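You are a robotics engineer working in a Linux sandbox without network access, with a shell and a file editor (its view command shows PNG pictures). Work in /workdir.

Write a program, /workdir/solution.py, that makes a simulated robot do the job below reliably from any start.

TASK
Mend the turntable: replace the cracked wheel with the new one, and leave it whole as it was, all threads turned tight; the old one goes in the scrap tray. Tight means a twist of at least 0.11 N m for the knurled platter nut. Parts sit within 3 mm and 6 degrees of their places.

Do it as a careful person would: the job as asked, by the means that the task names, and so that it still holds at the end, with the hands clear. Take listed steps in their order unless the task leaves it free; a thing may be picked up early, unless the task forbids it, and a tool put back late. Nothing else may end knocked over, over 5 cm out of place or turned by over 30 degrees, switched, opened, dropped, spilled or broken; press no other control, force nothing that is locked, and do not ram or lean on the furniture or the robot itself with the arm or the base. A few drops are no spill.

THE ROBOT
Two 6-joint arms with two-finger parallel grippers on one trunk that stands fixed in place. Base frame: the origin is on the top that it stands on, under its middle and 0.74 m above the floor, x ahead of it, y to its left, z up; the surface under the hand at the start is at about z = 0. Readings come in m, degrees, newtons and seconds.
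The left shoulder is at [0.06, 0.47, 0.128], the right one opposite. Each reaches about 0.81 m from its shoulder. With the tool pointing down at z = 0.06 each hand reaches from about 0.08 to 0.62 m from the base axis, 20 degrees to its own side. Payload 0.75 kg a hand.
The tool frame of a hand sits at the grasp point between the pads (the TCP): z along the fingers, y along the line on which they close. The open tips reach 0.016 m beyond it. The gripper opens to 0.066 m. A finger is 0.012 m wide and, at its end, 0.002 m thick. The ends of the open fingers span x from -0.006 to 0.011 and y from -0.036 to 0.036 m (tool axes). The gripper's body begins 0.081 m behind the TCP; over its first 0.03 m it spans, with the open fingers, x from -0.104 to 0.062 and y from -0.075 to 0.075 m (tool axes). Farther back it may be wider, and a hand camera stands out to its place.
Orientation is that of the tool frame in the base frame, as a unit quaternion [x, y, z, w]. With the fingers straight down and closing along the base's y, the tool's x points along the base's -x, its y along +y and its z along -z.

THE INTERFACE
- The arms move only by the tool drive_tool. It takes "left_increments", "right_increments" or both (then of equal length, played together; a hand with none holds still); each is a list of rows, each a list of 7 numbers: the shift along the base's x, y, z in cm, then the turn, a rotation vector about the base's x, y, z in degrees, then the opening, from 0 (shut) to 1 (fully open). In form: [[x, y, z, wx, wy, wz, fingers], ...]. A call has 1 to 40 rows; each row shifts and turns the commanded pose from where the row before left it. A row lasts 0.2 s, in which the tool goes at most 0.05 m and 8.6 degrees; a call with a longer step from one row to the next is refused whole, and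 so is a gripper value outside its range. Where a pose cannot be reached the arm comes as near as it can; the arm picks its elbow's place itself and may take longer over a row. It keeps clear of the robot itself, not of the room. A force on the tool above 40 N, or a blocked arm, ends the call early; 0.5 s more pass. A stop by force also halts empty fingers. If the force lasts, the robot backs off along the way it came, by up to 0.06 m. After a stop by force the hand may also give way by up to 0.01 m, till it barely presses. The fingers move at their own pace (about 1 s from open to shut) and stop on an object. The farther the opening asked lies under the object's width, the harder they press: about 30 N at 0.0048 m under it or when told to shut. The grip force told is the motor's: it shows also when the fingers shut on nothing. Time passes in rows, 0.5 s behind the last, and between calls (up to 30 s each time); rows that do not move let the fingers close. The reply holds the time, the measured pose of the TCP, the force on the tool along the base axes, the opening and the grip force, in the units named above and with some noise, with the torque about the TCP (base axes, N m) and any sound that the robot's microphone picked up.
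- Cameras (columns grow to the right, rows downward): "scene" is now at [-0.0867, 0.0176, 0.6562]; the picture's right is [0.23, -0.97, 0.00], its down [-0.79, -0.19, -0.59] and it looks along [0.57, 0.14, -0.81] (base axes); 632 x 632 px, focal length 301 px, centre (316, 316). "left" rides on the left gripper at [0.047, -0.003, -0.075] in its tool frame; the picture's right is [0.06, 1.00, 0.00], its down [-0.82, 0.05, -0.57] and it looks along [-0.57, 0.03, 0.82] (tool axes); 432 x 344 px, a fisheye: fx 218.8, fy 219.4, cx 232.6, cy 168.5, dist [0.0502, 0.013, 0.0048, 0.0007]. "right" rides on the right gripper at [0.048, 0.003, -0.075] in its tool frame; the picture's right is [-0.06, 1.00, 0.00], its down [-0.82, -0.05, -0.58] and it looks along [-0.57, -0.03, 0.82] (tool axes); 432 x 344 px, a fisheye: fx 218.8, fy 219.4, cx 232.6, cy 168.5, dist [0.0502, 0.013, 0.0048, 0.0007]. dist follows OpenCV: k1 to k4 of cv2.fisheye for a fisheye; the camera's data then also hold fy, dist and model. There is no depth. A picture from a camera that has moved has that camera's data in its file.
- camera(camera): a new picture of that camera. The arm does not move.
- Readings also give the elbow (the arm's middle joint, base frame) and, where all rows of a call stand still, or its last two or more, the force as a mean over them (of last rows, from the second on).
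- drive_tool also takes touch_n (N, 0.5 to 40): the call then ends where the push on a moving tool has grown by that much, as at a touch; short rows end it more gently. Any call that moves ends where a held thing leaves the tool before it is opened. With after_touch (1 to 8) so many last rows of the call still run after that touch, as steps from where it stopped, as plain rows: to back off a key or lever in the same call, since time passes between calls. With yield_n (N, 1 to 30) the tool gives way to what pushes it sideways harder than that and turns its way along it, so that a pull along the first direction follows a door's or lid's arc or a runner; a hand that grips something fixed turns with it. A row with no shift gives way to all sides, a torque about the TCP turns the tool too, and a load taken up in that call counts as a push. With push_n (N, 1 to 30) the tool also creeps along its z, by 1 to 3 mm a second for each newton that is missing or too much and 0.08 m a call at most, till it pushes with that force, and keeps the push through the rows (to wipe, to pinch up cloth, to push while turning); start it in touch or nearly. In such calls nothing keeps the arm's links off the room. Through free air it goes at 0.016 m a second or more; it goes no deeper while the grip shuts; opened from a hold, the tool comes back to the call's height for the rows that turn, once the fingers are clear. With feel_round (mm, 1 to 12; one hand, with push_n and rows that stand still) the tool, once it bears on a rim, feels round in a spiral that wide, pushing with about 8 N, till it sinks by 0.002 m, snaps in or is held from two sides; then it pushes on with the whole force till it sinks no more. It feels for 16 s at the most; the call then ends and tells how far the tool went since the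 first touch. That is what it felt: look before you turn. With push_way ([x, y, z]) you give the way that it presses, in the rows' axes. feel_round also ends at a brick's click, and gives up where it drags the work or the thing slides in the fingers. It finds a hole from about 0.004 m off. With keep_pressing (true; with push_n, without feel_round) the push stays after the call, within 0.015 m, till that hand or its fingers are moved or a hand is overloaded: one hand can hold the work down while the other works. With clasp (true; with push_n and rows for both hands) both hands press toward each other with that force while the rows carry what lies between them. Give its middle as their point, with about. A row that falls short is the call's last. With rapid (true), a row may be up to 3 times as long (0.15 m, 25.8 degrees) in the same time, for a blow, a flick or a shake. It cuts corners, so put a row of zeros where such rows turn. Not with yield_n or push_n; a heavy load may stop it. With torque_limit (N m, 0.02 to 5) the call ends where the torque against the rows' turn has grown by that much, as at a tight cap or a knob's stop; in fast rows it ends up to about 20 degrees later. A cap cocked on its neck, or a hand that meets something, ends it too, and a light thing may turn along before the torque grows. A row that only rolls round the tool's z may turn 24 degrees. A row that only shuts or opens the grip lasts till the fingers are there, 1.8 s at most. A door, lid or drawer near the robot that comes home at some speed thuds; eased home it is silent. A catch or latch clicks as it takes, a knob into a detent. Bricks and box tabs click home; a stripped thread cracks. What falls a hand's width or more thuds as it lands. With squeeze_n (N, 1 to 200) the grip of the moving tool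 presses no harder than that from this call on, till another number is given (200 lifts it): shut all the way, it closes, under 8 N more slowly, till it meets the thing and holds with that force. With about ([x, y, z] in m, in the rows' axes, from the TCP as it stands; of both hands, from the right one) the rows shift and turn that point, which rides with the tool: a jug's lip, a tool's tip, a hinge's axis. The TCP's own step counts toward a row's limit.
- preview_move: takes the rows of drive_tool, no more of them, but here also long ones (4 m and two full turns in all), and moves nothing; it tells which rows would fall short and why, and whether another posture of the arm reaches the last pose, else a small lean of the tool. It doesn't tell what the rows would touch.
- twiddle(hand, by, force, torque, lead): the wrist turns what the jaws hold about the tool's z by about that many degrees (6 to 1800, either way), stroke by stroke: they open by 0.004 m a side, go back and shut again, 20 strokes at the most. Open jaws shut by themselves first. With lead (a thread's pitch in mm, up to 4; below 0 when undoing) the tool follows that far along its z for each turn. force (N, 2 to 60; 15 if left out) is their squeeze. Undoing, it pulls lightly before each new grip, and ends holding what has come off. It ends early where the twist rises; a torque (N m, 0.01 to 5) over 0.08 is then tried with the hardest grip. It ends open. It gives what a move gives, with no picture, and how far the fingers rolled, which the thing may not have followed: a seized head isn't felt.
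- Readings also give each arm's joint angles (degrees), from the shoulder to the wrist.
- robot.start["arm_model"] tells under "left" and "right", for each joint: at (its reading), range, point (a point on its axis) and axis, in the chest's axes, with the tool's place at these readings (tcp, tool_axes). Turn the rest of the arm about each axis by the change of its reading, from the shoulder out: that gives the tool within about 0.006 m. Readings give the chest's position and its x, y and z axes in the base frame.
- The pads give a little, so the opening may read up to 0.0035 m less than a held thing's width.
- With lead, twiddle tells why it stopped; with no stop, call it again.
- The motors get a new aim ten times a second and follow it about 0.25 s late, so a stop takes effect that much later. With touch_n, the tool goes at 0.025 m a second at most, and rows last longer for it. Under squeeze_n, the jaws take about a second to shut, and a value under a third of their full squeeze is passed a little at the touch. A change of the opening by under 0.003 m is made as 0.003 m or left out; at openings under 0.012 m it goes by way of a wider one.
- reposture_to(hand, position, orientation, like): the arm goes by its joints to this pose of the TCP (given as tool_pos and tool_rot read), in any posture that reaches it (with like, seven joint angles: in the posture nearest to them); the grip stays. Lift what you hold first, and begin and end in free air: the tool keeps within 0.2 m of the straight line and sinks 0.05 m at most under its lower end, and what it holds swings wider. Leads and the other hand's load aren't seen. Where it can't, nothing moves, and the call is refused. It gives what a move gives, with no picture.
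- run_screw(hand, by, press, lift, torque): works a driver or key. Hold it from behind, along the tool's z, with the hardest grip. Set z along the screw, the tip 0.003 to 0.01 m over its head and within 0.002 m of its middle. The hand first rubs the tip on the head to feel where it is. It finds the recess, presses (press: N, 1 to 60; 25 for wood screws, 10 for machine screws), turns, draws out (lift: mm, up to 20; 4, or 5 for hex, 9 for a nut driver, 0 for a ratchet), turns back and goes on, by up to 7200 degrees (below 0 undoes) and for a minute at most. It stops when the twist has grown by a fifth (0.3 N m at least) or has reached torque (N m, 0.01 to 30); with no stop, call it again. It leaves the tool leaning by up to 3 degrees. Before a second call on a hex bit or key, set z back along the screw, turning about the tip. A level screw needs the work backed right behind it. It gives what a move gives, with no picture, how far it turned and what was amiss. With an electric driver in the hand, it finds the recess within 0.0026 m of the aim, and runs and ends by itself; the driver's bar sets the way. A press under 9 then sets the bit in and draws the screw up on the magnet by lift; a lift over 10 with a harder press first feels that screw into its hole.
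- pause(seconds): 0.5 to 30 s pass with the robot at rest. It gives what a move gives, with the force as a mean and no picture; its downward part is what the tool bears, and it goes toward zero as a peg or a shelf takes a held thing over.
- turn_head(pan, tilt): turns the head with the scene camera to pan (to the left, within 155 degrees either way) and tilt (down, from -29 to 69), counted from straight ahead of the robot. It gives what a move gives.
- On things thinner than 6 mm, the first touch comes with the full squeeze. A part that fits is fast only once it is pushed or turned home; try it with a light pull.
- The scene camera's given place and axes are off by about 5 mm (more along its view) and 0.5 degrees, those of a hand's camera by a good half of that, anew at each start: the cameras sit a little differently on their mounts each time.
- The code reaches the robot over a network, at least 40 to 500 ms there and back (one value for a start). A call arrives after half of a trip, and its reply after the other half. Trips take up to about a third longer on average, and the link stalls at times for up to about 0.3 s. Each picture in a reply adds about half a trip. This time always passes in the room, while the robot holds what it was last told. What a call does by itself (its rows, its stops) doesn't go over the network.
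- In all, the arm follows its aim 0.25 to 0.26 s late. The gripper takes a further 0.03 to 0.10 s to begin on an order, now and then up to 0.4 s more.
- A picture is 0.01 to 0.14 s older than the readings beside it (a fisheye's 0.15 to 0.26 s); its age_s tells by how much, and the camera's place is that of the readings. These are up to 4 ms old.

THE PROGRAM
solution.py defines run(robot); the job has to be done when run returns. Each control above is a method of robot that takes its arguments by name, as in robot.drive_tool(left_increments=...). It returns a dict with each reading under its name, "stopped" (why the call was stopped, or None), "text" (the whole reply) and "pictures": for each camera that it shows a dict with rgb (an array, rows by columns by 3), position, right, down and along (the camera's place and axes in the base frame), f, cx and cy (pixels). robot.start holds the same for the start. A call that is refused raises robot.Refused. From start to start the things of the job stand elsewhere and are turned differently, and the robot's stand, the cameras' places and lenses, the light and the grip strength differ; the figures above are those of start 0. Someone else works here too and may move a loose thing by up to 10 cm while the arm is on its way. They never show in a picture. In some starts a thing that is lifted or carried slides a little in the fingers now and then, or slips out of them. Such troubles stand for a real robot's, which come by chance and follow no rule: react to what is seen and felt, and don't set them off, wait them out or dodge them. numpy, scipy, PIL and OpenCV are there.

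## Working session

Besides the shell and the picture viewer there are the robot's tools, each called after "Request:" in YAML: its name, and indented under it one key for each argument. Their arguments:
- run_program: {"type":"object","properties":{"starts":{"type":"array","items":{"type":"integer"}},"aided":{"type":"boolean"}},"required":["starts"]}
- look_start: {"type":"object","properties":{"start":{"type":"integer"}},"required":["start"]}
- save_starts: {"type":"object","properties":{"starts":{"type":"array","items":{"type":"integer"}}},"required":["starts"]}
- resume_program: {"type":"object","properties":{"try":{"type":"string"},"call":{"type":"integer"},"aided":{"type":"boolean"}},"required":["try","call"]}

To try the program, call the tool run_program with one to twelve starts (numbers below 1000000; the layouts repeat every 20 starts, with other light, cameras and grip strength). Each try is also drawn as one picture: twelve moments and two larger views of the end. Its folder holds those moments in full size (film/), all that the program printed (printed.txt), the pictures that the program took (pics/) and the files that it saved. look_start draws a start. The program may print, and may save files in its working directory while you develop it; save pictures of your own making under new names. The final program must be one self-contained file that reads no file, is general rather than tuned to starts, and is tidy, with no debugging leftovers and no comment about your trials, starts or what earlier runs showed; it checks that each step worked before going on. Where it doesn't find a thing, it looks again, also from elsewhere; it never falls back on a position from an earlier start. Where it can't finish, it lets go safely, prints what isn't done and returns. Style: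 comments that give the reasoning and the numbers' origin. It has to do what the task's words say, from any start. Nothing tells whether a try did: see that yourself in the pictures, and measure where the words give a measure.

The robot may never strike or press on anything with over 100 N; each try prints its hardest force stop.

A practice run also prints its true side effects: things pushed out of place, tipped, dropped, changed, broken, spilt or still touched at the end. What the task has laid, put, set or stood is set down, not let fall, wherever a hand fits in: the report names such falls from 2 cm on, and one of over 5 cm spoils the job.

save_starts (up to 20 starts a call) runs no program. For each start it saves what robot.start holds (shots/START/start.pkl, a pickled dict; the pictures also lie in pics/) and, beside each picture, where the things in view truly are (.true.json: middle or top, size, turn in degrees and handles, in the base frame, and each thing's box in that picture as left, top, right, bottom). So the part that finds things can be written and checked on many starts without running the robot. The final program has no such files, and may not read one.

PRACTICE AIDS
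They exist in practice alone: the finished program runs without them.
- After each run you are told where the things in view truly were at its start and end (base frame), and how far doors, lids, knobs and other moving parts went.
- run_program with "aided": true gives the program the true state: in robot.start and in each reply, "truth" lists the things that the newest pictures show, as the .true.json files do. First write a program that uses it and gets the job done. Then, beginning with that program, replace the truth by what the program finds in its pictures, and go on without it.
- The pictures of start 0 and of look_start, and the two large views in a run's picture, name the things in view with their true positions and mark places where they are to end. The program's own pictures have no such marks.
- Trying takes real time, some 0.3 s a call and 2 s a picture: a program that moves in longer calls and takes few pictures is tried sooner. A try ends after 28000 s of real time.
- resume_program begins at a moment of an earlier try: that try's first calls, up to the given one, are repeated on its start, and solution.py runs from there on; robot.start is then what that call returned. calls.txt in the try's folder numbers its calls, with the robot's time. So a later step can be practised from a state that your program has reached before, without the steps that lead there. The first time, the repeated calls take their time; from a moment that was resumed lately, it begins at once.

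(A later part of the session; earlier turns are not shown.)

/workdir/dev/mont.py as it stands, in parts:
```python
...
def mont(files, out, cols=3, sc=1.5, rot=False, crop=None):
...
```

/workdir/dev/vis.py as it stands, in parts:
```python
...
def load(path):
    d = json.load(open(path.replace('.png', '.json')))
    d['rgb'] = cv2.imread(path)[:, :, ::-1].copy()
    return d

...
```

```bash
cd /workdir && cat dev/vis.py dev/ba.py dev/fing.py dev/kin.py dev/mont.py
```

```text
import numpy as np, cv2, json
from scipy.spatial.transform import Rotation as Rot
from scipy.optimize import least_squares
from scipy import ndimage

def load(path):
    d = json.load(open(path.replace('.png', '.json')))
    d['rgb'] = cv2.imread(path)[:, :, ::-1].copy()
    return d

def cam_pose(p):
    M = np.array([p['right'], p['down'], p['along']], float).T
    u, _, vt = np.linalg.svd(M)
    return u @ vt, np.array(p['position'], float)

def proj_cam(p, X):
    X = np.asarray(X, float)
    if 'dist' not in p:
        return X[..., :2] / X[..., 2:] * p['f'] + [p['cx'], p['cy']]
    r = np.hypot(X[..., 0], X[..., 1]) + 1e-12
    t = np.arctan2(r, X[..., 2]); k = p['dist']
    td = t * (1 + k[0] * t**2 + k[1] * t**4 + k[2] * t**6 + k[3] * t**8)
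    return np.stack([X[..., 0] / r * td * p['f'] + p['cx'], X[..., 1] / r * td * p['fy'] + p['cy']], -1)

def ray_cam(p, uv):
    uv = np.asarray(uv, float)
    x = (uv[..., 0] - p['cx']) / p['f']; y = (uv[..., 1] - p['cy']) / p.get('fy', p['f'])
    if 'dist' not in p:
        d = np.stack([x, y, np.ones_like(x)], -1); return d / np.linalg.norm(d, axis=-1, keepdims=True)
    td = np.hypot(x, y) + 1e-12; t = td.copy(); k = p['dist']
    for _ in range(12):
        t = td / (1 + k[0] * t**2 + k[1] * t**4 + k[2] * t**6 + k[3] * t**8)
    return np.stack([x / td * np.sin(t), y / td * np.sin(t), np.cos(t)], -1)

def proj(p, X, pose=None):
    R, c = pose or cam_pose(p)
    return proj_cam(p, (np.asarray(X, float) - c) @ R)

def onplane(p, uv, z, pose=None):
    R, c = pose or cam_pose(p)
    d = ray_cam(p, uv) @ R.T
    return c + d * ((z - c[2]) / d[..., 2:])

def circle(c, r, z, n=72):
    a = np.linspace(0, 2 * np.pi, n, endpoint=False)
    return np.stack([c[0] + r * np.cos(a), c[1] + r * np.sin(a), np.full(n, z)], -1)

def draw(p, curves, sc=2, pose=None, col=(0, 255, 0), im=None):
    if im is None: im = cv2.resize(p['rgb'][:, :, ::-1], None, fx=sc, fy=sc, interpolation=cv2.INTER_CUBIC)
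    for c in curves:
        for u in (proj(p, c, pose) + 0.5) * sc - 0.5:
            if np.all(np.abs(u) < 5000): cv2.circle(im, (int(round(u[0])), int(round(u[1]))), 1, col, -1)
    return im
import sys; sys.path.insert(0,'/workdir/dev')
from vis import *
from mont import mont
def lum(p):
    if 'L' not in p: p['L']=p['rgb'].astype(np.float32)@np.array([.3,.59,.11],np.float32)
    return p['L']
def ring(c,r,z,n,cam=None,half=0):
    a=np.linspace(0,2*np.pi,n,endpoint=False); N=np.stack([np.cos(a),np.sin(a),0*a],-1)
    P=np.array([c[0],c[1],z])+r*N
    ok=np.ones(n,bool)
    if half: 
        f=np.sum(N*(cam-P),1)/np.linalg.norm(cam-P,axis=1); ok=f*half>0.03
    return P,N,ok
def rect(a,b,z,step=0.005):
    P=[];N=[]
    for s in (1,-1):
        for x in np.arange(-0.115,0.116,step): P.append([x,s*b,z]);N.append([0,s,0])
        for y in np.arange(-0.085,0.086,step): P.append([s*a,y,z]);N.append([s,0,0])
    return np.array(P),np.array(N,float),np.ones(len(P),bool)
def tang(N): return np.stack([-N[:,1],N[:,0],0*N[:,0]],-1)
def search(p,pose,P,N,ok,pol,rng,minc=18,test=None):
    u=proj(p,P,pose); t=proj(p,P+tang(N)*1e-4,pose)-u; t/=np.linalg.norm(t,axis=1,keepdims=True)
    n=np.stack([t[:,1],-t[:,0]],-1); n*=np.sign(np.sum(n*(proj(p,P+N*1e-4,pose)-u),1))[:,None]
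    s=np.arange(-rng-3,rng+3.01,0.5); H,W=p['rgb'].shape[:2]
    pr=0
    for k in (-1,0,1):
        q=u[:,None]+s[None,:,None]*n[:,None]+k*t[:,None]
        pr=pr+np.stack([ndimage.map_coordinates(p['rgb'][...,c].astype(np.float32),[q[...,1],q[...,0]],order=1,mode='nearest') for c in range(3)],-1)/3
    L=pr@np.array([.3,.59,.11])
    g=ndimage.gaussian_filter1d(L,1.2,axis=1,order=1)*pol
    sc=g.copy()
    if test is not None:
        sc=sc*test(np.roll(pr,4,1),np.roll(pr,-4,1))
    sc[:,:6]=0; sc[:,-6:]=0
    i=np.argmax(sc,1); j=np.arange(len(P)); i=np.clip(i,6,len(s)-7)
    a,b,c=g[j,i-1],g[j,i],g[j,i+1]; d=np.clip(0.5*(a-c)/np.minimum(a-2*b+c,-1e-6),-1,1)
    good=ok&(sc[j,i]*6>minc)&(b>=a)&(b>=c)&(u[:,0]>4)&(u[:,0]<W-5)&(u[:,1]>4)&(u[:,1]<H-5)
    m=u+(s[i]+d*0.5)[:,None]*n
    return m,n,good
red=lambda c:(c[...,0]>1.35*c[...,1])&(c[...,0]>45)
cream=lambda c:(c[...,0]<1.2*c[...,1])&(c[...,1]>85)
M0=dict(a=.125,b=.095,zd=.056,px=-.026,py=0,wx=-.063,wy=-.047,rw=.02,zw=.069,rg=.0155,zg=.0695,rm=.083,zm=.081,rh=.018,zh=.105,mx=-.08,my=-.031,rp=.009,zp=.058,rb=.008,zb=.075,zwb=.061,rc=.007,zc=.079)
def feats(M,kind,cam):
    F={'deck':(rect(M['a'],M['b'],M['zd']),-1,lambda i,o:cream(i)&red(o))}
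    pc=(M['px'],M['py']); w=(M['wx'],M['wy'])
    if 'p' in kind:
        F['mat']=(ring(pc,M['rm'],M['zm'],120),1,lambda i,o:(i[...,1]>35)&(i[...,1]<90)&(o[...,1]>80))
        F['hub']=(ring(pc,M['rh'],M['zh'],60,cam,-1),-1,lambda i,o:(i[...,1]>90)&(i[...,2]>0.6*i[...,0])&(o[...,1]<80)&(o[...,1]>33))
        F['hubb']=(ring(pc,M['rh'],M['zm'],60,cam,1),-1,lambda i,o:(i[...,1]>70)&(i[...,2]>0.6*i[...,0])&(o[...,1]<80))
    if 'w' in kind:
        F['wt']=(ring(w,M['rw'],M['zw'],60,cam,-1),1,lambda i,o:(i[...,0]>1.25*i[...,1])&cream(o))
        F['wb']=(ring(w,M['rw'],M['zwb'],60,cam,1),1,lambda i,o:(i[...,0]>1.25*i[...,1])&cream(o))
        F['wg']=(ring(w,M['rg'],M['zg'],60),-1,lambda i,o:(o[...,0]>1.25*o[...,1])&(i[...,2]>0.8*i[...,0]))
    if 'o' in kind:
        F['pul']=(ring((M['mx'],M['my']),M['rp'],M['zp'],30),1,lambda i,o:(i[...,0]<50)&cream(o))
    return F
def tocase(p,case):
    R,c=cam_pose(p); Rc=Rot.from_euler('z',case[2],degrees=True).as_matrix()
    return Rc.T@R, Rc.T@(c-[case[0],case[1],0])
def app(pose,x): return Rot.from_rotvec(x[:3]).as_matrix()@pose[0], pose[1]+x[3:]
def bundle(views,M,free,rngs=(8,5,3,2),prior=(0.05,0.02)):
    xs=np.zeros((len(views),6))
    for rng in rngs:
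        obs=[]
        for v,x in zip(views,xs):
            pose=app(v['pose0'],x); F=feats(M,v['kind'],pose[1])
            obs.append({k:search(v['p'],pose,*f[0],f[1],rng,test=f[2]) for k,f in F.items()})
        fr=free if rng<=5 else []
        def res(z,split=False):
            m=dict(M); m.update(zip(fr,z[:len(fr)])); out=[]; X=z[len(fr):].reshape(-1,6)
            for v,x,o in zip(views,X,obs):
                pose=app(v['pose0'],x); F=feats(m,v['kind'],pose[1]); d={}
                for k,(mm,n,g) in o.items(): d[k]=np.sum((proj(v['p'],F[k][0][0][g],pose)-mm[g])*n[g],1)
                out.append(d)
            if split: return out
            return np.concatenate([r for d in out for r in d.values()]+[(X/([prior[0]]*3+[prior[1]]*3)).ravel()*0.3])
        z=np.r_[[M[k] for k in fr],xs.ravel()]
        s=least_squares(res,z,loss='soft_l1' if rng>3 else 'cauchy',f_scale=0.4,x_scale=1e-3,max_nfev=15)
        M=dict(M); M.update(zip(fr,s.x[:len(fr)])); xs=s.x[len(fr):].reshape(-1,6)
    return M,xs,res(s.x,True),obs
if __name__=='__main__':
    views=[]
    for f,k in [('002_start0/pics/015_left','p'),('002_start0/pics/017_left','p'),('003_start0/pics/002_left','p'),('003_start0/pics/027_left','p'),('004_start0/pics/062_left','p'),('004_start0/pics/087_left','wo'),('004_start0/pics/091_left','wo'),('005_start0/pics/095_left','wo'),('005_start0/pics/097_left','wo'),('005_start0/pics/099_left','wo'),('005_start0/pics/104_left','wo'),('005_start0/pics/108_left','wo')]:
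        p=load('/workdir/runs/'+f+'.png'); views.append(dict(p=p,kind=k,name=f,pose0=tocase(p,(0.259,0.189,-43))))
    M,xs,r,obs=bundle(views,M0,['a','b','zd','wx','wy','rg','zg','rm','zm','rh','mx','my','rp','zp','py','zwb'],rngs=(10,8,5,4,3,2))
    print({k:round(float(v)*1000,2) for k,v in M.items()})
    ims=[]
    for v,x,d,o in zip(views,xs,r,obs):
        print(v['name'],np.round(np.degrees(x[:3]),2),np.round(x[3:]*1000,1),{k:(len(e),round(float(np.median(e)),2),round(float(np.median(np.abs(e))),2)) for k,e in d.items() if len(e)})
        pose=app(v['pose0'],x); F=feats(M,v['kind'],pose[1])
        ims.append(draw(v['p'],[f[0][0][o[k][2]] for k,f in F.items()],pose=pose))
    mont([ims[i] for i in (0,2,5,8)],'/workdir/pics/m.png',2,1)
import sys; sys.path.insert(0,'/workdir/dev')
from vis import *; from mont import mont
import pickle, scipy.sparse as sp
np.set_printoptions(precision=2,suppress=True,linewidth=200)
GAM=float(sys.argv[1]) if len(sys.argv)>1 else 1.0
def nominal(h):
    Rs=[];cs=[]
    for i in range(20):
        s=pickle.load(open(f'/workdir/shots/{i}/start.pkl','rb')); p=s['pictures'][h]; R=Rot.from_quat(s[h+'_tool_rot']).as_matrix()
        Rc,c=cam_pose(p); Rs.append(R.T@Rc); cs.append(R.T@(c-s[h+'_tool_pos']))
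    return Rot.from_matrix(Rs).mean().as_matrix(),np.mean(cs,0)
NOM={h:nominal(h) for h in('left','right')}
print(NOM['left'][1]*1000,NOM['right'][1]*1000)
cams=[]
for st in range(20):
    s=pickle.load(open(f'/workdir/shots/{st}/start.pkl','rb'))
    for h in('left','right'):
        v=[(s['pictures'][h],0.066)] if st not in (1,2,3,5,8,13) else [(e['pic'],e['r'][h+'_grip_width']) for e in pickle.load(open(f'/workdir/runs/006_start{st}/log.pkl','rb'))['log'] if e['tag']=='fing' and e['side']==h]
        cams.append((st,h,v))
# segments: two end points each, mm
S0=np.array([[-2,0.5,11],[-22,6,-43],[0.5,0,16],[7,0,16],[10.4,3.8,12],[17.3,19,-23]],float)
SG=[1,-1,-1]
def pts(S,w):
    P=[];T=[];sg=[]
    for s in(1,-1):
        for k,(n,pol) in enumerate(((30,1),(6,-1),(20,-1))):
            a,b=S[2*k]/1000,S[2*k+1]/1000; t=np.linspace(0,1,n)[:,None]; q=a+(b-a)*t; q=(q+[0,w/2,0])*[1,s,1]
            P.append(q);T.append(np.tile((b-a)*[1,s,1],(n,1))); sg+= [s*SG[k]]*n
    return np.vstack(P),np.vstack(T),np.array(sg)
def search(p,pose,P,T,sg,rng):
    u=proj(p,P,pose); t=proj(p,P+T*1e-3,pose)-u; t/=np.linalg.norm(t,axis=1,keepdims=True)
    n=np.stack([-t[:,1],t[:,0]],-1)*sg[:,None]
    s=np.arange(-rng-3,rng+3.01,0.5); L0=p['rgb'].astype(np.float32)@np.array([.3,.59,.11],np.float32); L=255*((p['rgb']/255.)**GAM)@np.array([.3,.59,.11])
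    pr=0;p0=0
    for k in(-1,0,1):
        q=u[:,None]+s[None,:,None]*n[:,None]+k*t[:,None]; pr=pr+ndimage.map_coordinates(L,[q[...,1],q[...,0]],order=1,mode='nearest')/3; p0=p0+ndimage.map_coordinates(L0,[q[...,1],q[...,0]],order=1,mode='nearest')/3
    g=ndimage.gaussian_filter1d(pr,1.2,axis=1,order=1); sc=g*(np.roll(p0,5,1)<60)*(np.roll(p0,-5,1)>100); sc[:,:6]=0; sc[:,-6:]=0
    i=np.clip(np.argmax(sc,1),6,len(s)-7); j=np.arange(len(P)); a,b,c=g[j,i-1],g[j,i],g[j,i+1]; d=np.clip(0.5*(a-c)/np.minimum(a-2*b+c,-1e-6),-1,1)
    return u+(s[i]+d*.5)[:,None]*n,n,(sc[j,i]>3)&(b>=a)&(b>=c)
def app(h,x): return Rot.from_rotvec(x[:3]).as_matrix()@NOM[h][0],NOM[h][1]+x[3:]
FREE=[(0,0),(0,1),(1,0),(1,1),(2,1),(3,1),(4,0),(4,1),(5,0),(5,1)]
S=S0.copy(); X=np.zeros((len(cams),6))
for rng in(25,16,10,5,3,2):
    obs=[[search(p,app(h,x),*pts(S,w),rng) for p,w in v] for (st,h,v),x in zip(cams,X)]
    def res(z,split=False):
        s=S.copy()
        for (a,b),val in zip(FREE,z): s[a,b]=val*1000
        out=[]
        for (st,h,v),x,ob in zip(cams,z[len(FREE):].reshape(-1,6),obs):
            r=[np.sum((proj(p,pts(s,w)[0][g],app(h,x))-m[g])*n[g],1) for (p,w),(m,n,g) in zip(v,ob)]
            out.append(np.concatenate(r+[x/([0.005]*3+[0.003]*3)*0.4]))
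        return (out,s) if split else np.concatenate(out)
    z=np.r_[[S[a,b]/1000 for a,b in FREE],X.ravel()]
    o,_=res(z,True); sps=sp.lil_matrix((sum(map(len,o)),len(z))); k=0
    for i,r in enumerate(o): sps[k:k+len(r),:len(FREE)]=1; sps[k:k+len(r),len(FREE)+6*i:len(FREE)+6*i+6]=1; k+=len(r)
    from scipy.optimize._numdiff import approx_derivative, group_columns
    grp=group_columns(sps)
    for it in range(4):
        r=res(z); J=approx_derivative(res,z,method='2-point',abs_step=1e-6,sparsity=(sps,grp)).toarray()
        sg=max(0.4,rng/6); wt=1/(1+(r/sg)**2); k=0
        for q in o: wt[k+len(q)-6:k+len(q)]=1; k+=len(q)
        z=z-np.linalg.solve(J.T@(J*wt[:,None])+np.eye(len(z))*10,J.T@(r*wt))
    o,S=res(z,True); X=z[len(FREE):].reshape(-1,6)
print(S); print('mean',np.degrees(X[:,:3]).mean(0),X[:,3:].mean(0)*1000,'sd',np.degrees(X[:,:3]).std(0),X[:,3:].std(0)*1000)
for (st,h,v),x,r in zip(cams,X,o):
    if len(v)>1: print(st,h,np.degrees(x[:3]),x[3:]*1000,len(r),np.median(np.abs(r)).round(3))
print('all med',np.median(np.abs(np.concatenate(o))))
pickle.dump(dict(S=S,X={(c[0],c[1]):x for c,x in zip(cams,X)},NOM=NOM),open('/workdir/dev/fing.pkl','wb'))
mont([draw(cams[i][2][k][0],[pts(S,cams[i][2][k][1])[0]],pose=app(cams[i][1],X[i])) for i,k in((2,0),(7,2))],'/workdir/pics/m.png',2,1)
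import numpy as np, pickle, re
from scipy.spatial.transform import Rotation as Rot
JO=[0,1,3,4,5,6]
def fk(m,q,chest=np.array([0,0,0.128])):
    R=np.eye(3); t=np.zeros(3); ax=[]; pt=[]
    for j in JO:
        a=np.array(m['axis'][j]); p=np.array(m['point'][j]); a=a/np.linalg.norm(a)
        ax.append(R@a); pt.append(R@p+t)
        Rj=Rot.from_rotvec(a*np.radians(q[j]-m['at'][j])).as_matrix()
        t=R@(p-Rj@p)+t; R=R@Rj
    tcp=R@np.array(m['tcp'])+t
    J=np.array([np.r_[np.cross(a,tcp-p),a] for a,p in zip(ax,pt)]).T
    return tcp+chest,R@np.array(m['tool_axes']).T,J
import sys, cv2, numpy as np, glob
def mont(files, out, cols=3, sc=1.5, rot=False, crop=None):
    ims=[]
    for f in files:
        im=cv2.imread(f) if isinstance(f,str) else f
        if crop: im=im[crop[1]:crop[3],crop[0]:crop[2]]
        if rot: im=im[::-1,::-1]
        im=cv2.resize(im,None,fx=sc,fy=sc,interpolation=cv2.INTER_CUBIC)
        if isinstance(f,str): cv2.putText(im,f.split('/')[-1][:-4],(4,16),0,0.5,(0,255,0),1)
        ims.append(im)
    h=max(i.shape[0] for i in ims); w=max(i.shape[1] for i in ims)
    ims=[cv2.copyMakeBorder(i,0,h-i.shape[0],0,w-i.shape[1],0) for i in ims]
    while len(ims)%cols: ims.append(np.zeros_like(ims[0]))
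    cv2.imwrite(out,np.vstack([np.hstack(ims[i:i+cols]) for i in range(0,len(ims),cols)]))
if __name__=='__main__':
    import argparse
    a=argparse.ArgumentParser(); a.add_argument('files',nargs='+'); a.add_argument('-o',default='/workdir/pics/m.png'); a.add_argument('-c',type=int,default=3); a.add_argument('-s',type=float,default=1.5); a.add_argument('-r',action='store_true'); a.add_argument('-k',type=int,nargs=4)
    a=a.parse_args(); mont(a.files,a.o,a.c,a.s,a.r,a.k)
```

```bash
cd /workdir && ls runs/005_start0 runs/005_start0/pics | head -40; cat shots/0/pics/000_scene.true.json; cat solution.py
```

```text
runs/005_start0:
calls.txt
film
film.png
pics
printed.txt
solution.py

runs/005_start0/pics:
095_left.json
095_left.png
097_left.json
097_left.png
099_left.json
099_left.png
104_left.json
104_left.png
108_left.json
108_left.png
111_left.json
111_left.png
114_left.json
114_left.png
117_left.json
117_left.png
120_left.json
120_left.png
123_left.json
123_left.png
127_left.json
127_left.png
128_right.json
128_right.png
132_left.json
132_left.png
136_left.json
136_left.png
139_left.json
139_left.png
146_left.json
{"time_s": 0.0, "things": [{"name": "turntable case", "centre": [0.259, 0.189, 0.057], "size": [0.26, 0.2, 0.114], "yaw": -43.0, "tilt": 0, "foot_top_z": [0.0, 0.114], "box": [214, 290, 351, 410]}, {"name": "new wheel", "centre": [0.234, -0.153, 0.004], "size": [0.04, 0.04, 0.008], "yaw": 145.0, "tilt": 0, "foot_top_z": [0.0, 0.008], "box": [415, 383, 434, 401]}, {"name": "platter", "centre": [0.24, 0.206, 0.084], "size": [0.172, 0.172, 0.043], "yaw": -43.0, "tilt": 0, "foot_top_z": [0.062, 0.105], "box": [231, 308, 309, 378]}, {"name": "knurled platter nut", "centre": [0.24, 0.206, 0.113], "size": [0.024, 0.024, 0.014], "yaw": -43.0, "tilt": 0, "foot_top_z":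 [0.106, 0.12], "box": [263, 325, 275, 337]}, {"name": "scrap tray", "top": [0.419, -0.113, 0.004], "size": [0.108, 0.078], "yaw": -56.0}, {"name": "scrap tray", "centre": [0.419, -0.113, 0.011], "size": [0.12, 0.09, 0.022], "yaw": -56.0, "tilt": 0, "foot_top_z": [0.0, 0.022], "box": [385, 301, 441, 342]}, {"name": "service leaflet", "centre": [0.666, 0.122, 0.133], "size": [0.42, 0.193, 0.265], "yaw": -104.0, "tilt": 0, "foot_top_z": [0.0, 0.265], "box": [270, 140, 438, 290]}]}import numpy as np, cv2, json, time, pickle
from scipy.spatial.transform import Rotation as Rot

def down(yaw=0.0, pitch=0.0):
    return Rot.from_euler('z', yaw, degrees=True) * Rot.from_euler('y', -pitch, degrees=True) * Rot.from_quat([0, 1, 0, 0])

class Arm:
    def __init__(s, robot, side):
        s.robot, s.side = robot, side
        s.r = robot.start
        s.cp = s.pos.copy(); s.cr = s.rot; s.g = 1.0
    @property
    def pos(s): return np.array(s.r[s.side + '_tool_pos'])
    @property
    def rot(s): return Rot.from_quat(s.r[s.side + '_tool_rot'])
    def show(s, tag=''):
        r = s.r; k = s.side
        print(f"{tag} t={r['time']} pos={r[k+'_tool_pos']} cmd-pos={np.round((s.cp-s.pos)*1000,1)} drot={np.round((s.cr*s.rot.inv()).as_rotvec(degrees=True),1)} F={r[k+'_force']} T={r[k+'_torque']} w={r[k+'_grip_width']} gf={r[k+'_grip_force']} q={r[k+'_joint angles']} stop={r['stopped']}")
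    def go(s, p=None, R=None, g=None, step=0.03, astep=8.0, still=0, **kw):
        p = s.cp if p is None else np.array(p, float)
        R = s.cr if R is None else R
        if g is not None: s.g = g
        d = p - s.cp; w = (R * s.cr.inv()).as_rotvec(degrees=True)
        n = max(1, int(np.ceil(max(np.linalg.norm(d) / step, np.linalg.norm(w) / astep))))
        rows = [list(d * 100 / n) + list(w / n) + [s.g]] * n + [[0] * 6 + [s.g]] * still
        rows = [[float(x) for x in r] for r in rows]
        for i in range(0, len(rows), 40):
            s.r = s.robot.drive_tool(**{s.side + '_increments': rows[i:i + 40]}, **kw)
        s.cp, s.cr = p, R
        return s.r
    def reach(s, p, R=None, g=None, n=2, **kw):
        p = np.array(p, float)
        s.go(p + (s.cp - s.pos) * 0, R, g, **kw)
        for i in range(n):
            e = p - s.pos
            if np.linalg.norm(e) < 0.0008: break
            s.go(s.cp + e)
        return s.r
    def cam(s):
        return s.robot.camera(camera=s.side)
    def truth(s, *keys):
        r = s.cam()
        for t in r.get('truth', []):
            if not keys or any(k in t['name'] for k in keys):
                print('     truth', t['name'], t.get('centre'), t.get('size'), t.get('yaw'), t.get('tilt'), t.get('foot_top_z'))
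        return r
def extra(r):
    return [l for l in r['text'].split('\n') if not l.startswith(('left_', 'right_', 'chest', 'head', 'time'))]
JO=[0,1,3,4,5,6]
def fk(m,q,chest=np.array([0,0,0.128])):
    R=np.eye(3); t=np.zeros(3); ax=[]; pt=[]
    for j in JO:
        a=np.array(m['axis'][j]); p=np.array(m['point'][j]); a=a/np.linalg.norm(a)
        ax.append(R@a); pt.append(R@p+t)
        Rj=Rot.from_rotvec(a*np.radians(q[j]-m['at'][j])).as_matrix()
        t=R@(p-Rj@p)+t; R=R@Rj
    tcp=R@np.array(m['tcp'])+t
    J=np.array([np.r_[np.cross(a,tcp-p),a] for a,p in zip(ax,pt)]).T
    return tcp+chest,R@np.array(m['tool_axes']).T,J

def run(robot):
    T = {t['name']: t for t in robot.start['truth']}
    log = []
    L = Arm(robot, 'left'); R = Arm(robot, 'right')
    def rec(A, tag, pic=False):
        p = A.cam()['pictures'][A.side] if pic else None
        log.append(dict(tag=tag, side=A.side, pic=p, r={k: v for k, v in A.r.items() if k not in ('pictures',)}, cp=A.cp, cr=A.cr.as_quat()))
    def jmove(A, dq, **kw):
        J = fk(robot.start['arm_model'][A.side], A.r[A.side + '_joint angles'])[2]
        d = J @ np.radians(dq)
        A.go(A.cp + d[:3], Rot.from_rotvec(d[3:]) * A.cr, **kw)
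    c = np.array(T['platter']['centre']) * [1, 1, 0]
    Z = np.array([0, 0, 1.0])
    az = np.degrees(np.arctan2(c[1] - 0.47, c[0] - 0.06))
    u = np.array([np.cos(np.radians(az)), np.sin(np.radians(az)), 0]); v = np.cross(Z, u)
    R.go([0.3, -0.4, 0.2], down(10), step=0.045); rec(R, 'fing', True)
    L.go(c + Z * 0.22, down(az), step=0.045); rec(L, 'case', True)
    L.go(c + Z * 0.17, down(az)); rec(L, 'case', True)
    L.go(c + Z * 0.17, down(az + 165), astep=8.5); rec(L, 'case', True)
    L.go(c + Z * 0.17, down(az)); rec(L, 'case', True)
    L.go(c + Z * 0.15 - u * 0.02, down(az, 35)); rec(L, 'case', True)
    L.go(c + Z * 0.17 - u * 0.02, down(az, 0))
    L.go(c + Z * 0.13 - u * 0.07, down(az, 0)); rec(L, 'case', True)
    L.go(c + Z * 0.17, down(az)); rec(L, 'case', True)
    one = np.ones(6)
    for s in (1, -1):
        jmove(L, s * one * 1.5, step=0.003); rec(L, 'j%+d' % s)
        for i in range(3):
            jmove(L, s * one * 0.15); rec(L, 'j%+d' % s)
    for i in range(10):
        jmove(L, one * 0.25); rec(L, 'j+s', i in (0, 4, 9))
    for i in range(10):
        jmove(L, -one * 0.25); rec(L, 'j-s', i in (4, 9))
    L.go(still=10); rec(L, 'wait')
    p = np.array([0.4, 0.5, 0])
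    L.go(p + Z * 0.2, down(5), step=0.045); rec(L, 'fing', True)
    L.go(p + Z * 0.035, g=0); rec(L, 'low')
    for i in range(12):
        L.go(L.cp - Z * 0.004, step=0.002, still=2); rec(L, 'press')
    for i in range(3):
        L.go(L.cp + Z * 0.004, step=0.002, still=2); rec(L, 'release')
    L.go(p + Z * 0.1)
    pickle.dump(dict(log=log, T=T, model=robot.start['arm_model']), open('log.pkl', 'wb'))
```

View /workdir/start0/pics/000_scene.png

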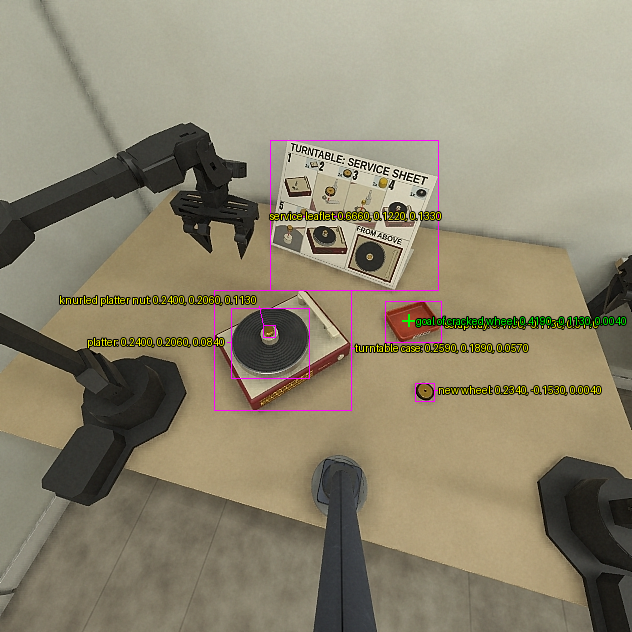

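```bash
cd /workdir && python3 dev/mont.py runs/004_start0/pics/087_left.png runs/004_start0/pics/091_left.png runs/005_start0/pics/095_left.png runs/005_start0/pics/104_left.png -c 2 -s 2
```

```text
(no output)
```

View /workdir/pics/m.png

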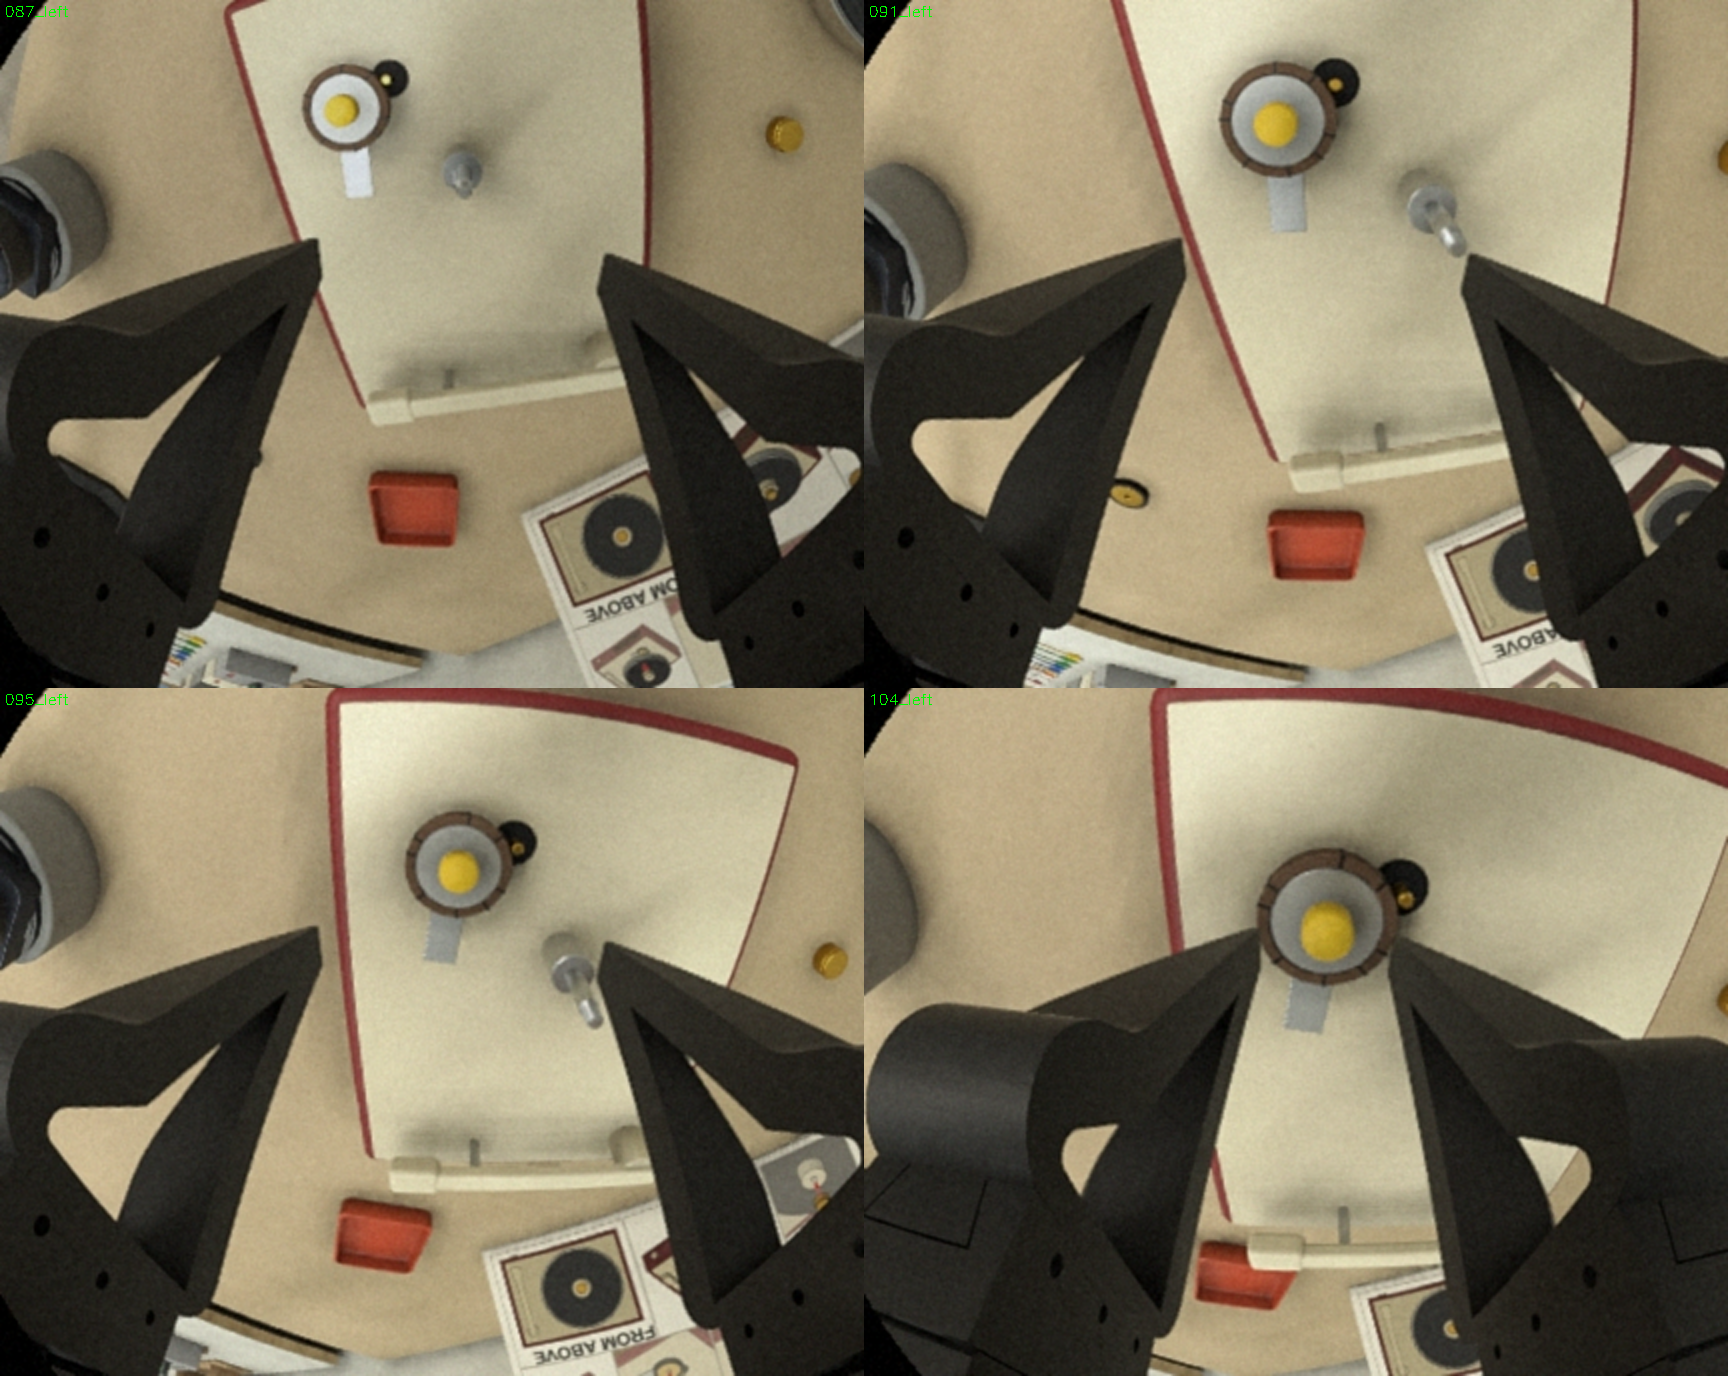

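```bash
cd /workdir && cat > /tmp/a.py <<'E'
import pickle, json, numpy as np
np.set_printoptions(precision=3,suppress=True,linewidth=200)
s=pickle.load(open('shots/0/start.pkl','rb'))
m=s['arm_model']['right']
for k,v in m.items(): print(k,v)
print([k for k in s])
for i in range(20):
    T={t['name']:t for t in json.load(open(f'shots/{i}/pics/000_scene.true.json'))['things']}
    c=np.array(T['turntable case']['centre'][:2]); y=np.radians(T['turntable case']['yaw']); R=np.array([[np.cos(y),-np.sin(y)],[np.sin(y),np.cos(y)]])
    sh=np.array([0.06,-0.47]); sl=np.array([0.06,0.47])
    cap=c+R@[-0.063,-0.047]
    d=R.T@(sh-cap)
    w=np.array(T['new wheel']['centre'][:2]) if 'new wheel' in T else np.zeros(2); t=np.array(T['scrap tray']['centre'][:2])
    print(i,c,round(np.degrees(y)),'cap dist R %.3f L %.3f'%(np.linalg.norm(cap-sh),np.linalg.norm(cap-sl)),'dir to R in case %.0f'%np.degrees(np.arctan2(d[1],d[0])),'press d',np.array([np.linalg.norm(c+R@p-sh) for p in ([0.04,-0.04],[0.04,-0.08],[0.03,0.03])]),'wheel',w,'L %.2f R %.2f'%(np.linalg.norm(w-sl),np.linalg.norm(w-sh)),'tray',t,'L %.2f R %.2f'%(np.linalg.norm(t-sl),np.linalg.norm(t-sh)))
E
python3 /tmp/a.py; ls runs/007_start20 runs/007_start20/film
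```

```text
at [-0.02, -3.79, 0.0, 99.34, -0.11, 85.39, -0.06]
range [[-175.0, 175.0], [-104.0, 70.0], [0.0, 0.0], [2.0, 178.0], [-175.0, 175.0], [-105.0, 126.0], [-175.0, 175.0]]
point [[0.06, -0.47, -0.048], [0.06, -0.47, 0.0], [0.06, -0.47, 0.0], [0.0996, -0.47, 0.3033], [0.2987, -0.4701, 0.284], [0.3982, -0.4701, 0.2743], [0.3965, -0.4703, 0.1695]]
axis [[0.0, 0.0, 1.0], [0.0004, 1.0, 0.0], [0.0, 0.0, 0.0], [0.0004, 1.0, 0.0], [0.9953, -0.0004, -0.0968], [0.0002, 1.0, -0.002], [-0.0165, -0.002, -0.9999]]
slides [False, False, False, False, False, False, False]
tcp [0.395, -0.4705, 0.0746]
tool_axes [[-0.9999, 0.0, 0.0157], [0.0, 1.0, -0.002], [-0.0157, -0.002, -0.9999]]
['stopped', 'text', 'time', 'left_tool_pos', 'left_tool_rot', 'left_force', 'left_torque', 'left_grip_width', 'left_grip_force', 'left_joint angles', 'left_elbow', 'right_tool_pos', 'right_tool_rot', 'right_force', 'right_torque', 'right_grip_width', 'right_grip_force', 'right_joint angles', 'right_elbow', 'chest position', 'chest axes', 'head pan, tilt', 'pictures', 'arm_model']
0 [0.259 0.189] -43 cap dist R 0.678 L 0.298 dir to R in case -57 press d [0.635 0.599 0.703] wheel [ 0.234 -0.153] L 0.65 R 0.36 tray [ 0.419 -0.113] L 0.68 R 0.51
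1 [0.215 0.178] -61 cap dist R 0.685 L 0.273 dir to R in case -36 press d [0.61  0.584 0.666] wheel [ 0.151 -0.075] L 0.55 R 0.41 tray [ 0.275 -0.165] L 0.67 R 0.37
runs/007_start20:
calls.txt
film
film.png
log.pkl
pics
printed.txt
solution.py

runs/007_start20/film:
00_0s.png
01_10s.png
02_20s.png
03_25s.png
04_31s.png
05_36s.png
06_47s.png
07_54s.png
08_60s.png
09_66s.png
10_77s.png
11_79s.pngTraceback (most recent call last):
  File "/tmp/a.py", line 13, in <module>
    w=np.array(T['new wheel']['centre'][:2]) if 'new wheel' in T else np.zeros(2); t=np.array(T['scrap tray']['centre'][:2])
                                                                                              ~~~~~~~~~~~~~~~^^^^^^^^^^
KeyError: 'centre'
```

```bash
cd /workdir && sed -i "s/T\['scrap tray'\]\['centre'\]/T['scrap tray'].get('centre',T['scrap tray'].get('top'))/" /tmp/a.py && python3 /tmp/a.py | tail -20; python3 dev/mont.py runs/007_start20/film/02_20s.png runs/007_start20/film/03_25s.png runs/007_start20/film/04_31s.png runs/007_start24/film/01*.png -c 2 -s 1.3
```

```text
0 [0.259 0.189] -43 cap dist R 0.678 L 0.298 dir to R in case -57 press d [0.635 0.599 0.703] wheel [ 0.234 -0.153] L 0.65 R 0.36 tray [ 0.419 -0.113] L 0.68 R 0.51
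1 [0.215 0.178] -61 cap dist R 0.685 L 0.273 dir to R in case -36 press d [0.61  0.584 0.666] wheel [ 0.151 -0.075] L 0.55 R 0.41 tray [ 0.275 -0.165] L 0.67 R 0.37
2 [0.258 0.226] -87 cap dist R 0.771 L 0.236 dir to R in case -14 press d [0.673 0.663 0.706] wheel [ 0.194 -0.049] L 0.54 R 0.44 tray [ 0.359 -0.007] L 0.56 R 0.55
3 [0.389 0.087] -84 cap dist R 0.674 L 0.426 dir to R in case -30 press d [0.591 0.569 0.642] wheel [ 0.175 -0.154] L 0.63 R 0.34 tray [ 0.356 -0.166] L 0.70 R 0.42
4 [0.292 0.24 ] -67 cap dist R 0.767 L 0.251 dir to R in case -35 press d [0.691 0.665 0.745] wheel [0.324 0.006] L 0.53 R 0.54 tray [ 0.391 -0.161] L 0.71 R 0.45
5 [0.26  0.121] -85 cap dist R 0.666 L 0.326 dir to R in case -18 press d [0.572 0.558 0.61 ] wheel [ 0.261 -0.193] L 0.69 R 0.34 tray [ 0.431 -0.101] L 0.68 R 0.52
6 [0.295 0.064] -94 cap dist R 0.630 L 0.391 dir to R in case -14 press d [0.533 0.522 0.567] wheel [ 0.162 -0.176] L 0.65 R 0.31 tray [ 0.325 -0.198] L 0.72 R 0.38
7 [0.184 0.233] -73 cap dist R 0.752 L 0.200 dir to R in case -22 press d [0.66  0.644 0.702] wheel [ 0.162 -0.102] L 0.58 R 0.38 tray [ 0.301 -0.107] L 0.63 R 0.44
8 [0.27  0.054] -142 cap dist R 0.643 L 0.411 dir to R in case 31 press d [0.553 0.577 0.524] wheel [ 0.263 -0.293] L 0.79 R 0.27 tray [ 0.378 -0.281] L 0.82 R 0.37
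9 [0.343 0.222] -79 cap dist R 0.778 L 0.298 dir to R in case -28 press d [0.692 0.672 0.74 ] wheel [0.321 0.017] L 0.52 R 0.55 tray [ 0.439 -0.084] L 0.67 R 0.54
10 [0.361 0.172] -52 cap dist R 0.700 L 0.357 dir to R in case -57 press d [0.656 0.62  0.723] wheel [ 0.174 -0.09 ] L 0.57 R 0.40 tray [ 0.373 -0.207] L 0.75 R 0.41
11 [0.386 0.093] -87 cap dist R 0.682 L 0.420 dir to R in case -27 press d [0.595 0.575 0.643] wheel [ 0.33 -0.13] L 0.66 R 0.43 tray [ 0.184 -0.067] L 0.55 R 0.42
12 [0.274 0.234] -123 cap dist R 0.810 L 0.262 dir to R in case 18 press d [0.71  0.725 0.699] wheel [ 0.145 -0.079] L 0.56 R 0.40 tray [ 0.27  -0.024] L 0.54 R 0.49
13 [0.281 0.156] -156 cap dist R 0.741 L 0.357 dir to R in case 46 press d [0.668 0.7   0.621] wheel [ 0.306 -0.066] L 0.59 R 0.47 tray [ 0.339 -0.203] L 0.73 R 0.39
14 [0.219 0.142] -103 cap dist R 0.696 L 0.286 dir to R in case 2 press d [0.593 0.595 0.604] wheel [ 0.287 -0.155] L 0.66 R 0.39 tray [ 0.417 -0.111] L 0.68 R 0.51
15 [0.252 0.259] -126 cap dist R 0.830 L 0.232 dir to R in case 23 press d [0.733 0.751 0.715] wheel [0.349 0.059] L 0.50 R 0.60 tray [ 0.181 -0.021] L 0.51 R 0.47
16 [0.18  0.015] -95 cap dist R 0.557 L 0.396 dir to R in case -3 press d [0.455 0.454 0.476] wheel [ 0.123 -0.186] L 0.66 R 0.29 tray [ 0.301 -0.26 ] L 0.77 R 0.32
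17 [0.263 0.265] -75 cap dist R 0.796 L 0.211 dir to R in case -25 press d [0.708 0.689 0.753] wheel [ 0.403 -0.009] L 0.59 R 0.57 tray [ 0.281 -0.121] L 0.63 R 0.41
18 [0.248 0.111] -65 cap dist R 0.630 L 0.343 dir to R in case -36 press d [0.554 0.528 0.611] wheel [0.445 0.053] L 0.57 R 0.65 tray [ 0.357 -0.174] L 0.71 R 0.42
19 [0.295 0.174] -65 cap dist R 0.701 L 0.307 dir to R in case -39 press d [0.629 0.601 0.687] wheel [ 0.231 -0.171] L 0.66 R 0.34 tray [ 0.349 -0.095] L 0.63 R 0.47
```

View /workdir/pics/m.png

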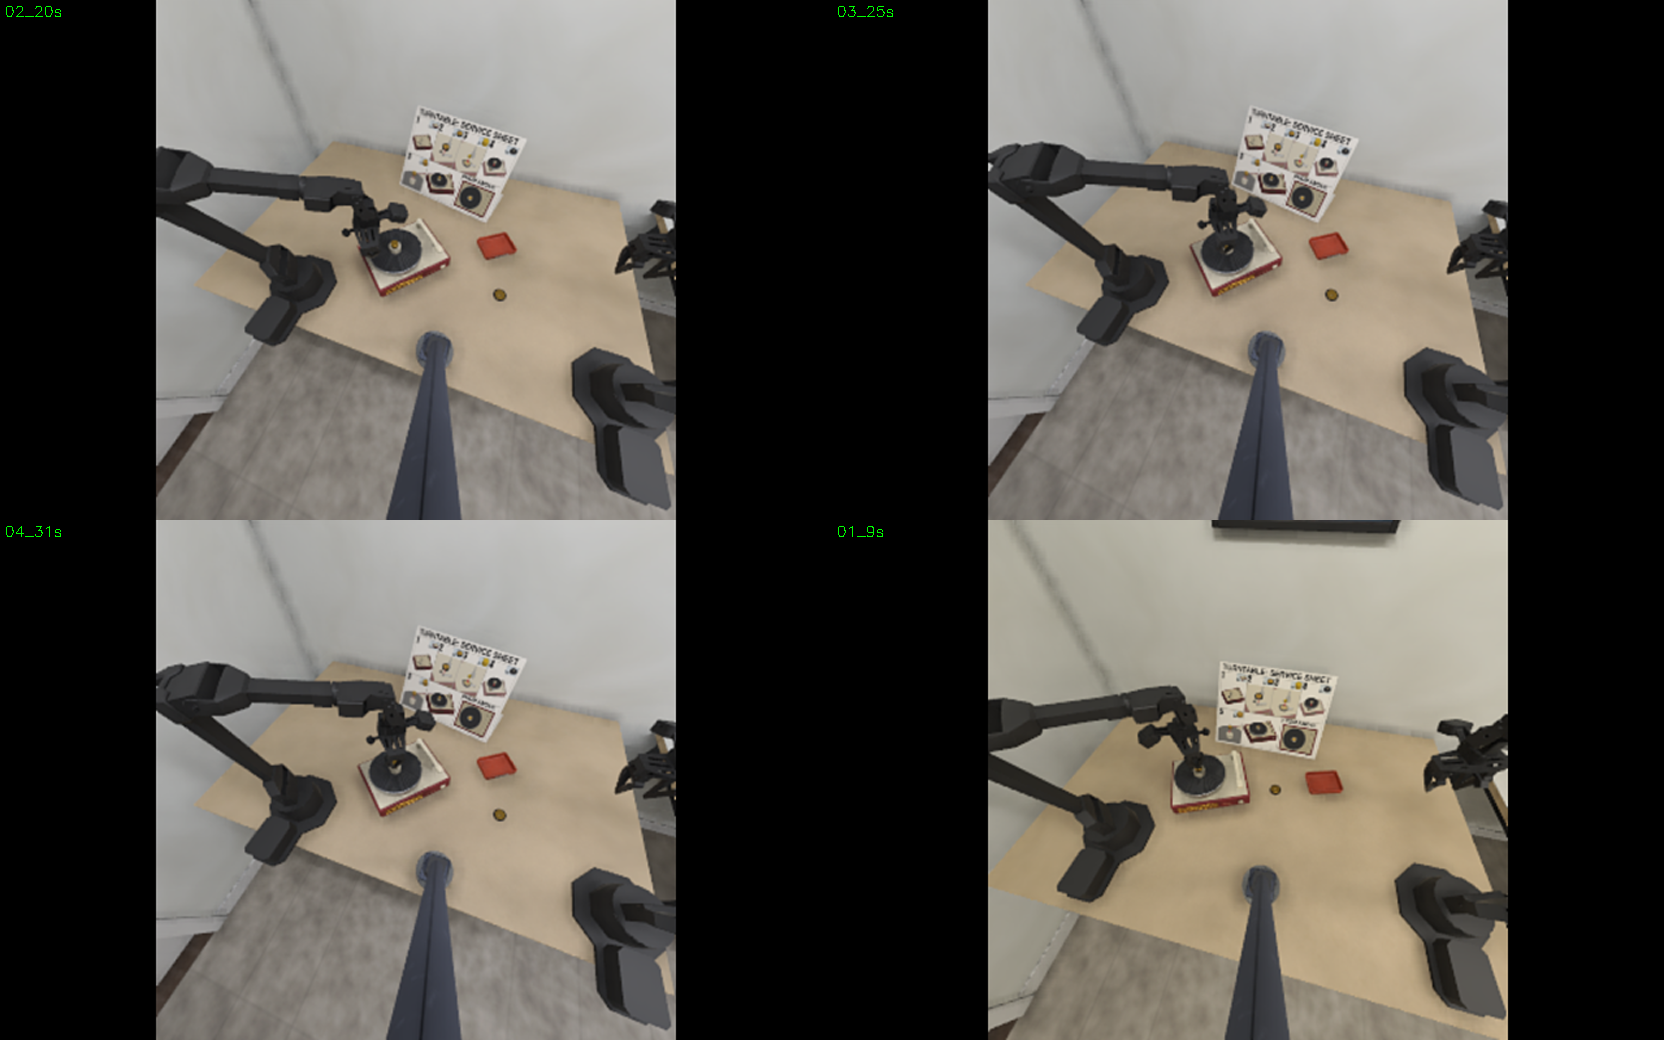

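```bash
cd /workdir && cat > /tmp/a.py <<'E'
import sys; sys.path.insert(0,'dev')
import pickle, glob, numpy as np, cv2
from mont import mont
ims=[]
for f in sorted(glob.glob('runs/00[67]_*/log.pkl')):
    L=pickle.load(open(f,'rb'))['log']
    P=[e for e in L if e['pic'] is not None]
    print(f,[e['tag'] for e in P])
    C=[e for e in P if e['tag']=='case']
    ims.append(C[1]['pic']['rgb'][:,:,::-1].copy())
    if '007' in f and len(ims)<11: ims.append(C[4]['pic']['rgb'][:,:,::-1].copy())
mont(ims[:12],'pics/m.png',4,1.0)
E
python3 /tmp/a.py
```

```text
runs/006_start1/log.pkl ['fing', 'fing', 'fing', 'case', 'case', 'case', 'case', 'case', 'case', 'case', 'case', 'case', 'case', 'fing', 'fing', 'fing']
runs/006_start13/log.pkl ['fing', 'fing', 'fing', 'case', 'case', 'case', 'case', 'case', 'case', 'case', 'case', 'case', 'case', 'fing', 'fing', 'fing']
runs/006_start2/log.pkl ['fing', 'fing', 'fing', 'case', 'case', 'case', 'case', 'case', 'case', 'case', 'case', 'case', 'case', 'fing', 'fing', 'fing']
runs/006_start3/log.pkl ['fing', 'fing', 'fing', 'case', 'case', 'case', 'case', 'case', 'case', 'case', 'case', 'case', 'case', 'fing', 'fing', 'fing']
runs/006_start5/log.pkl ['fing', 'fing', 'fing', 'case', 'case', 'case', 'case', 'case', 'case', 'case', 'case', 'case', 'case', 'fing', 'fing', 'fing']
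runs/006_start8/log.pkl ['fing', 'fing', 'fing', 'case', 'case', 'case', 'case', 'case', 'case', 'case', 'case', 'case', 'case', 'fing', 'fing', 'fing']
runs/007_start20/log.pkl ['fing', 'case', 'case', 'case', 'case', 'case', 'case', 'case', 'j+s', 'j+s', 'j+s', 'j-s', 'j-s', 'fing']
runs/007_start24/log.pkl ['fing', 'case', 'case', 'case', 'case', 'case', 'case', 'case', 'j+s', 'j+s', 'j+s', 'j-s', 'j-s', 'fing']
runs/007_start26/log.pkl ['fing', 'case', 'case', 'case', 'case', 'case', 'case', 'case', 'j+s', 'j+s', 'j+s', 'j-s', 'j-s', 'fing']
runs/007_start31/log.pkl ['fing', 'case', 'case', 'case', 'case', 'case', 'case', 'case', 'j+s', 'j+s', 'j+s', 'j-s', 'j-s', 'fing']
```

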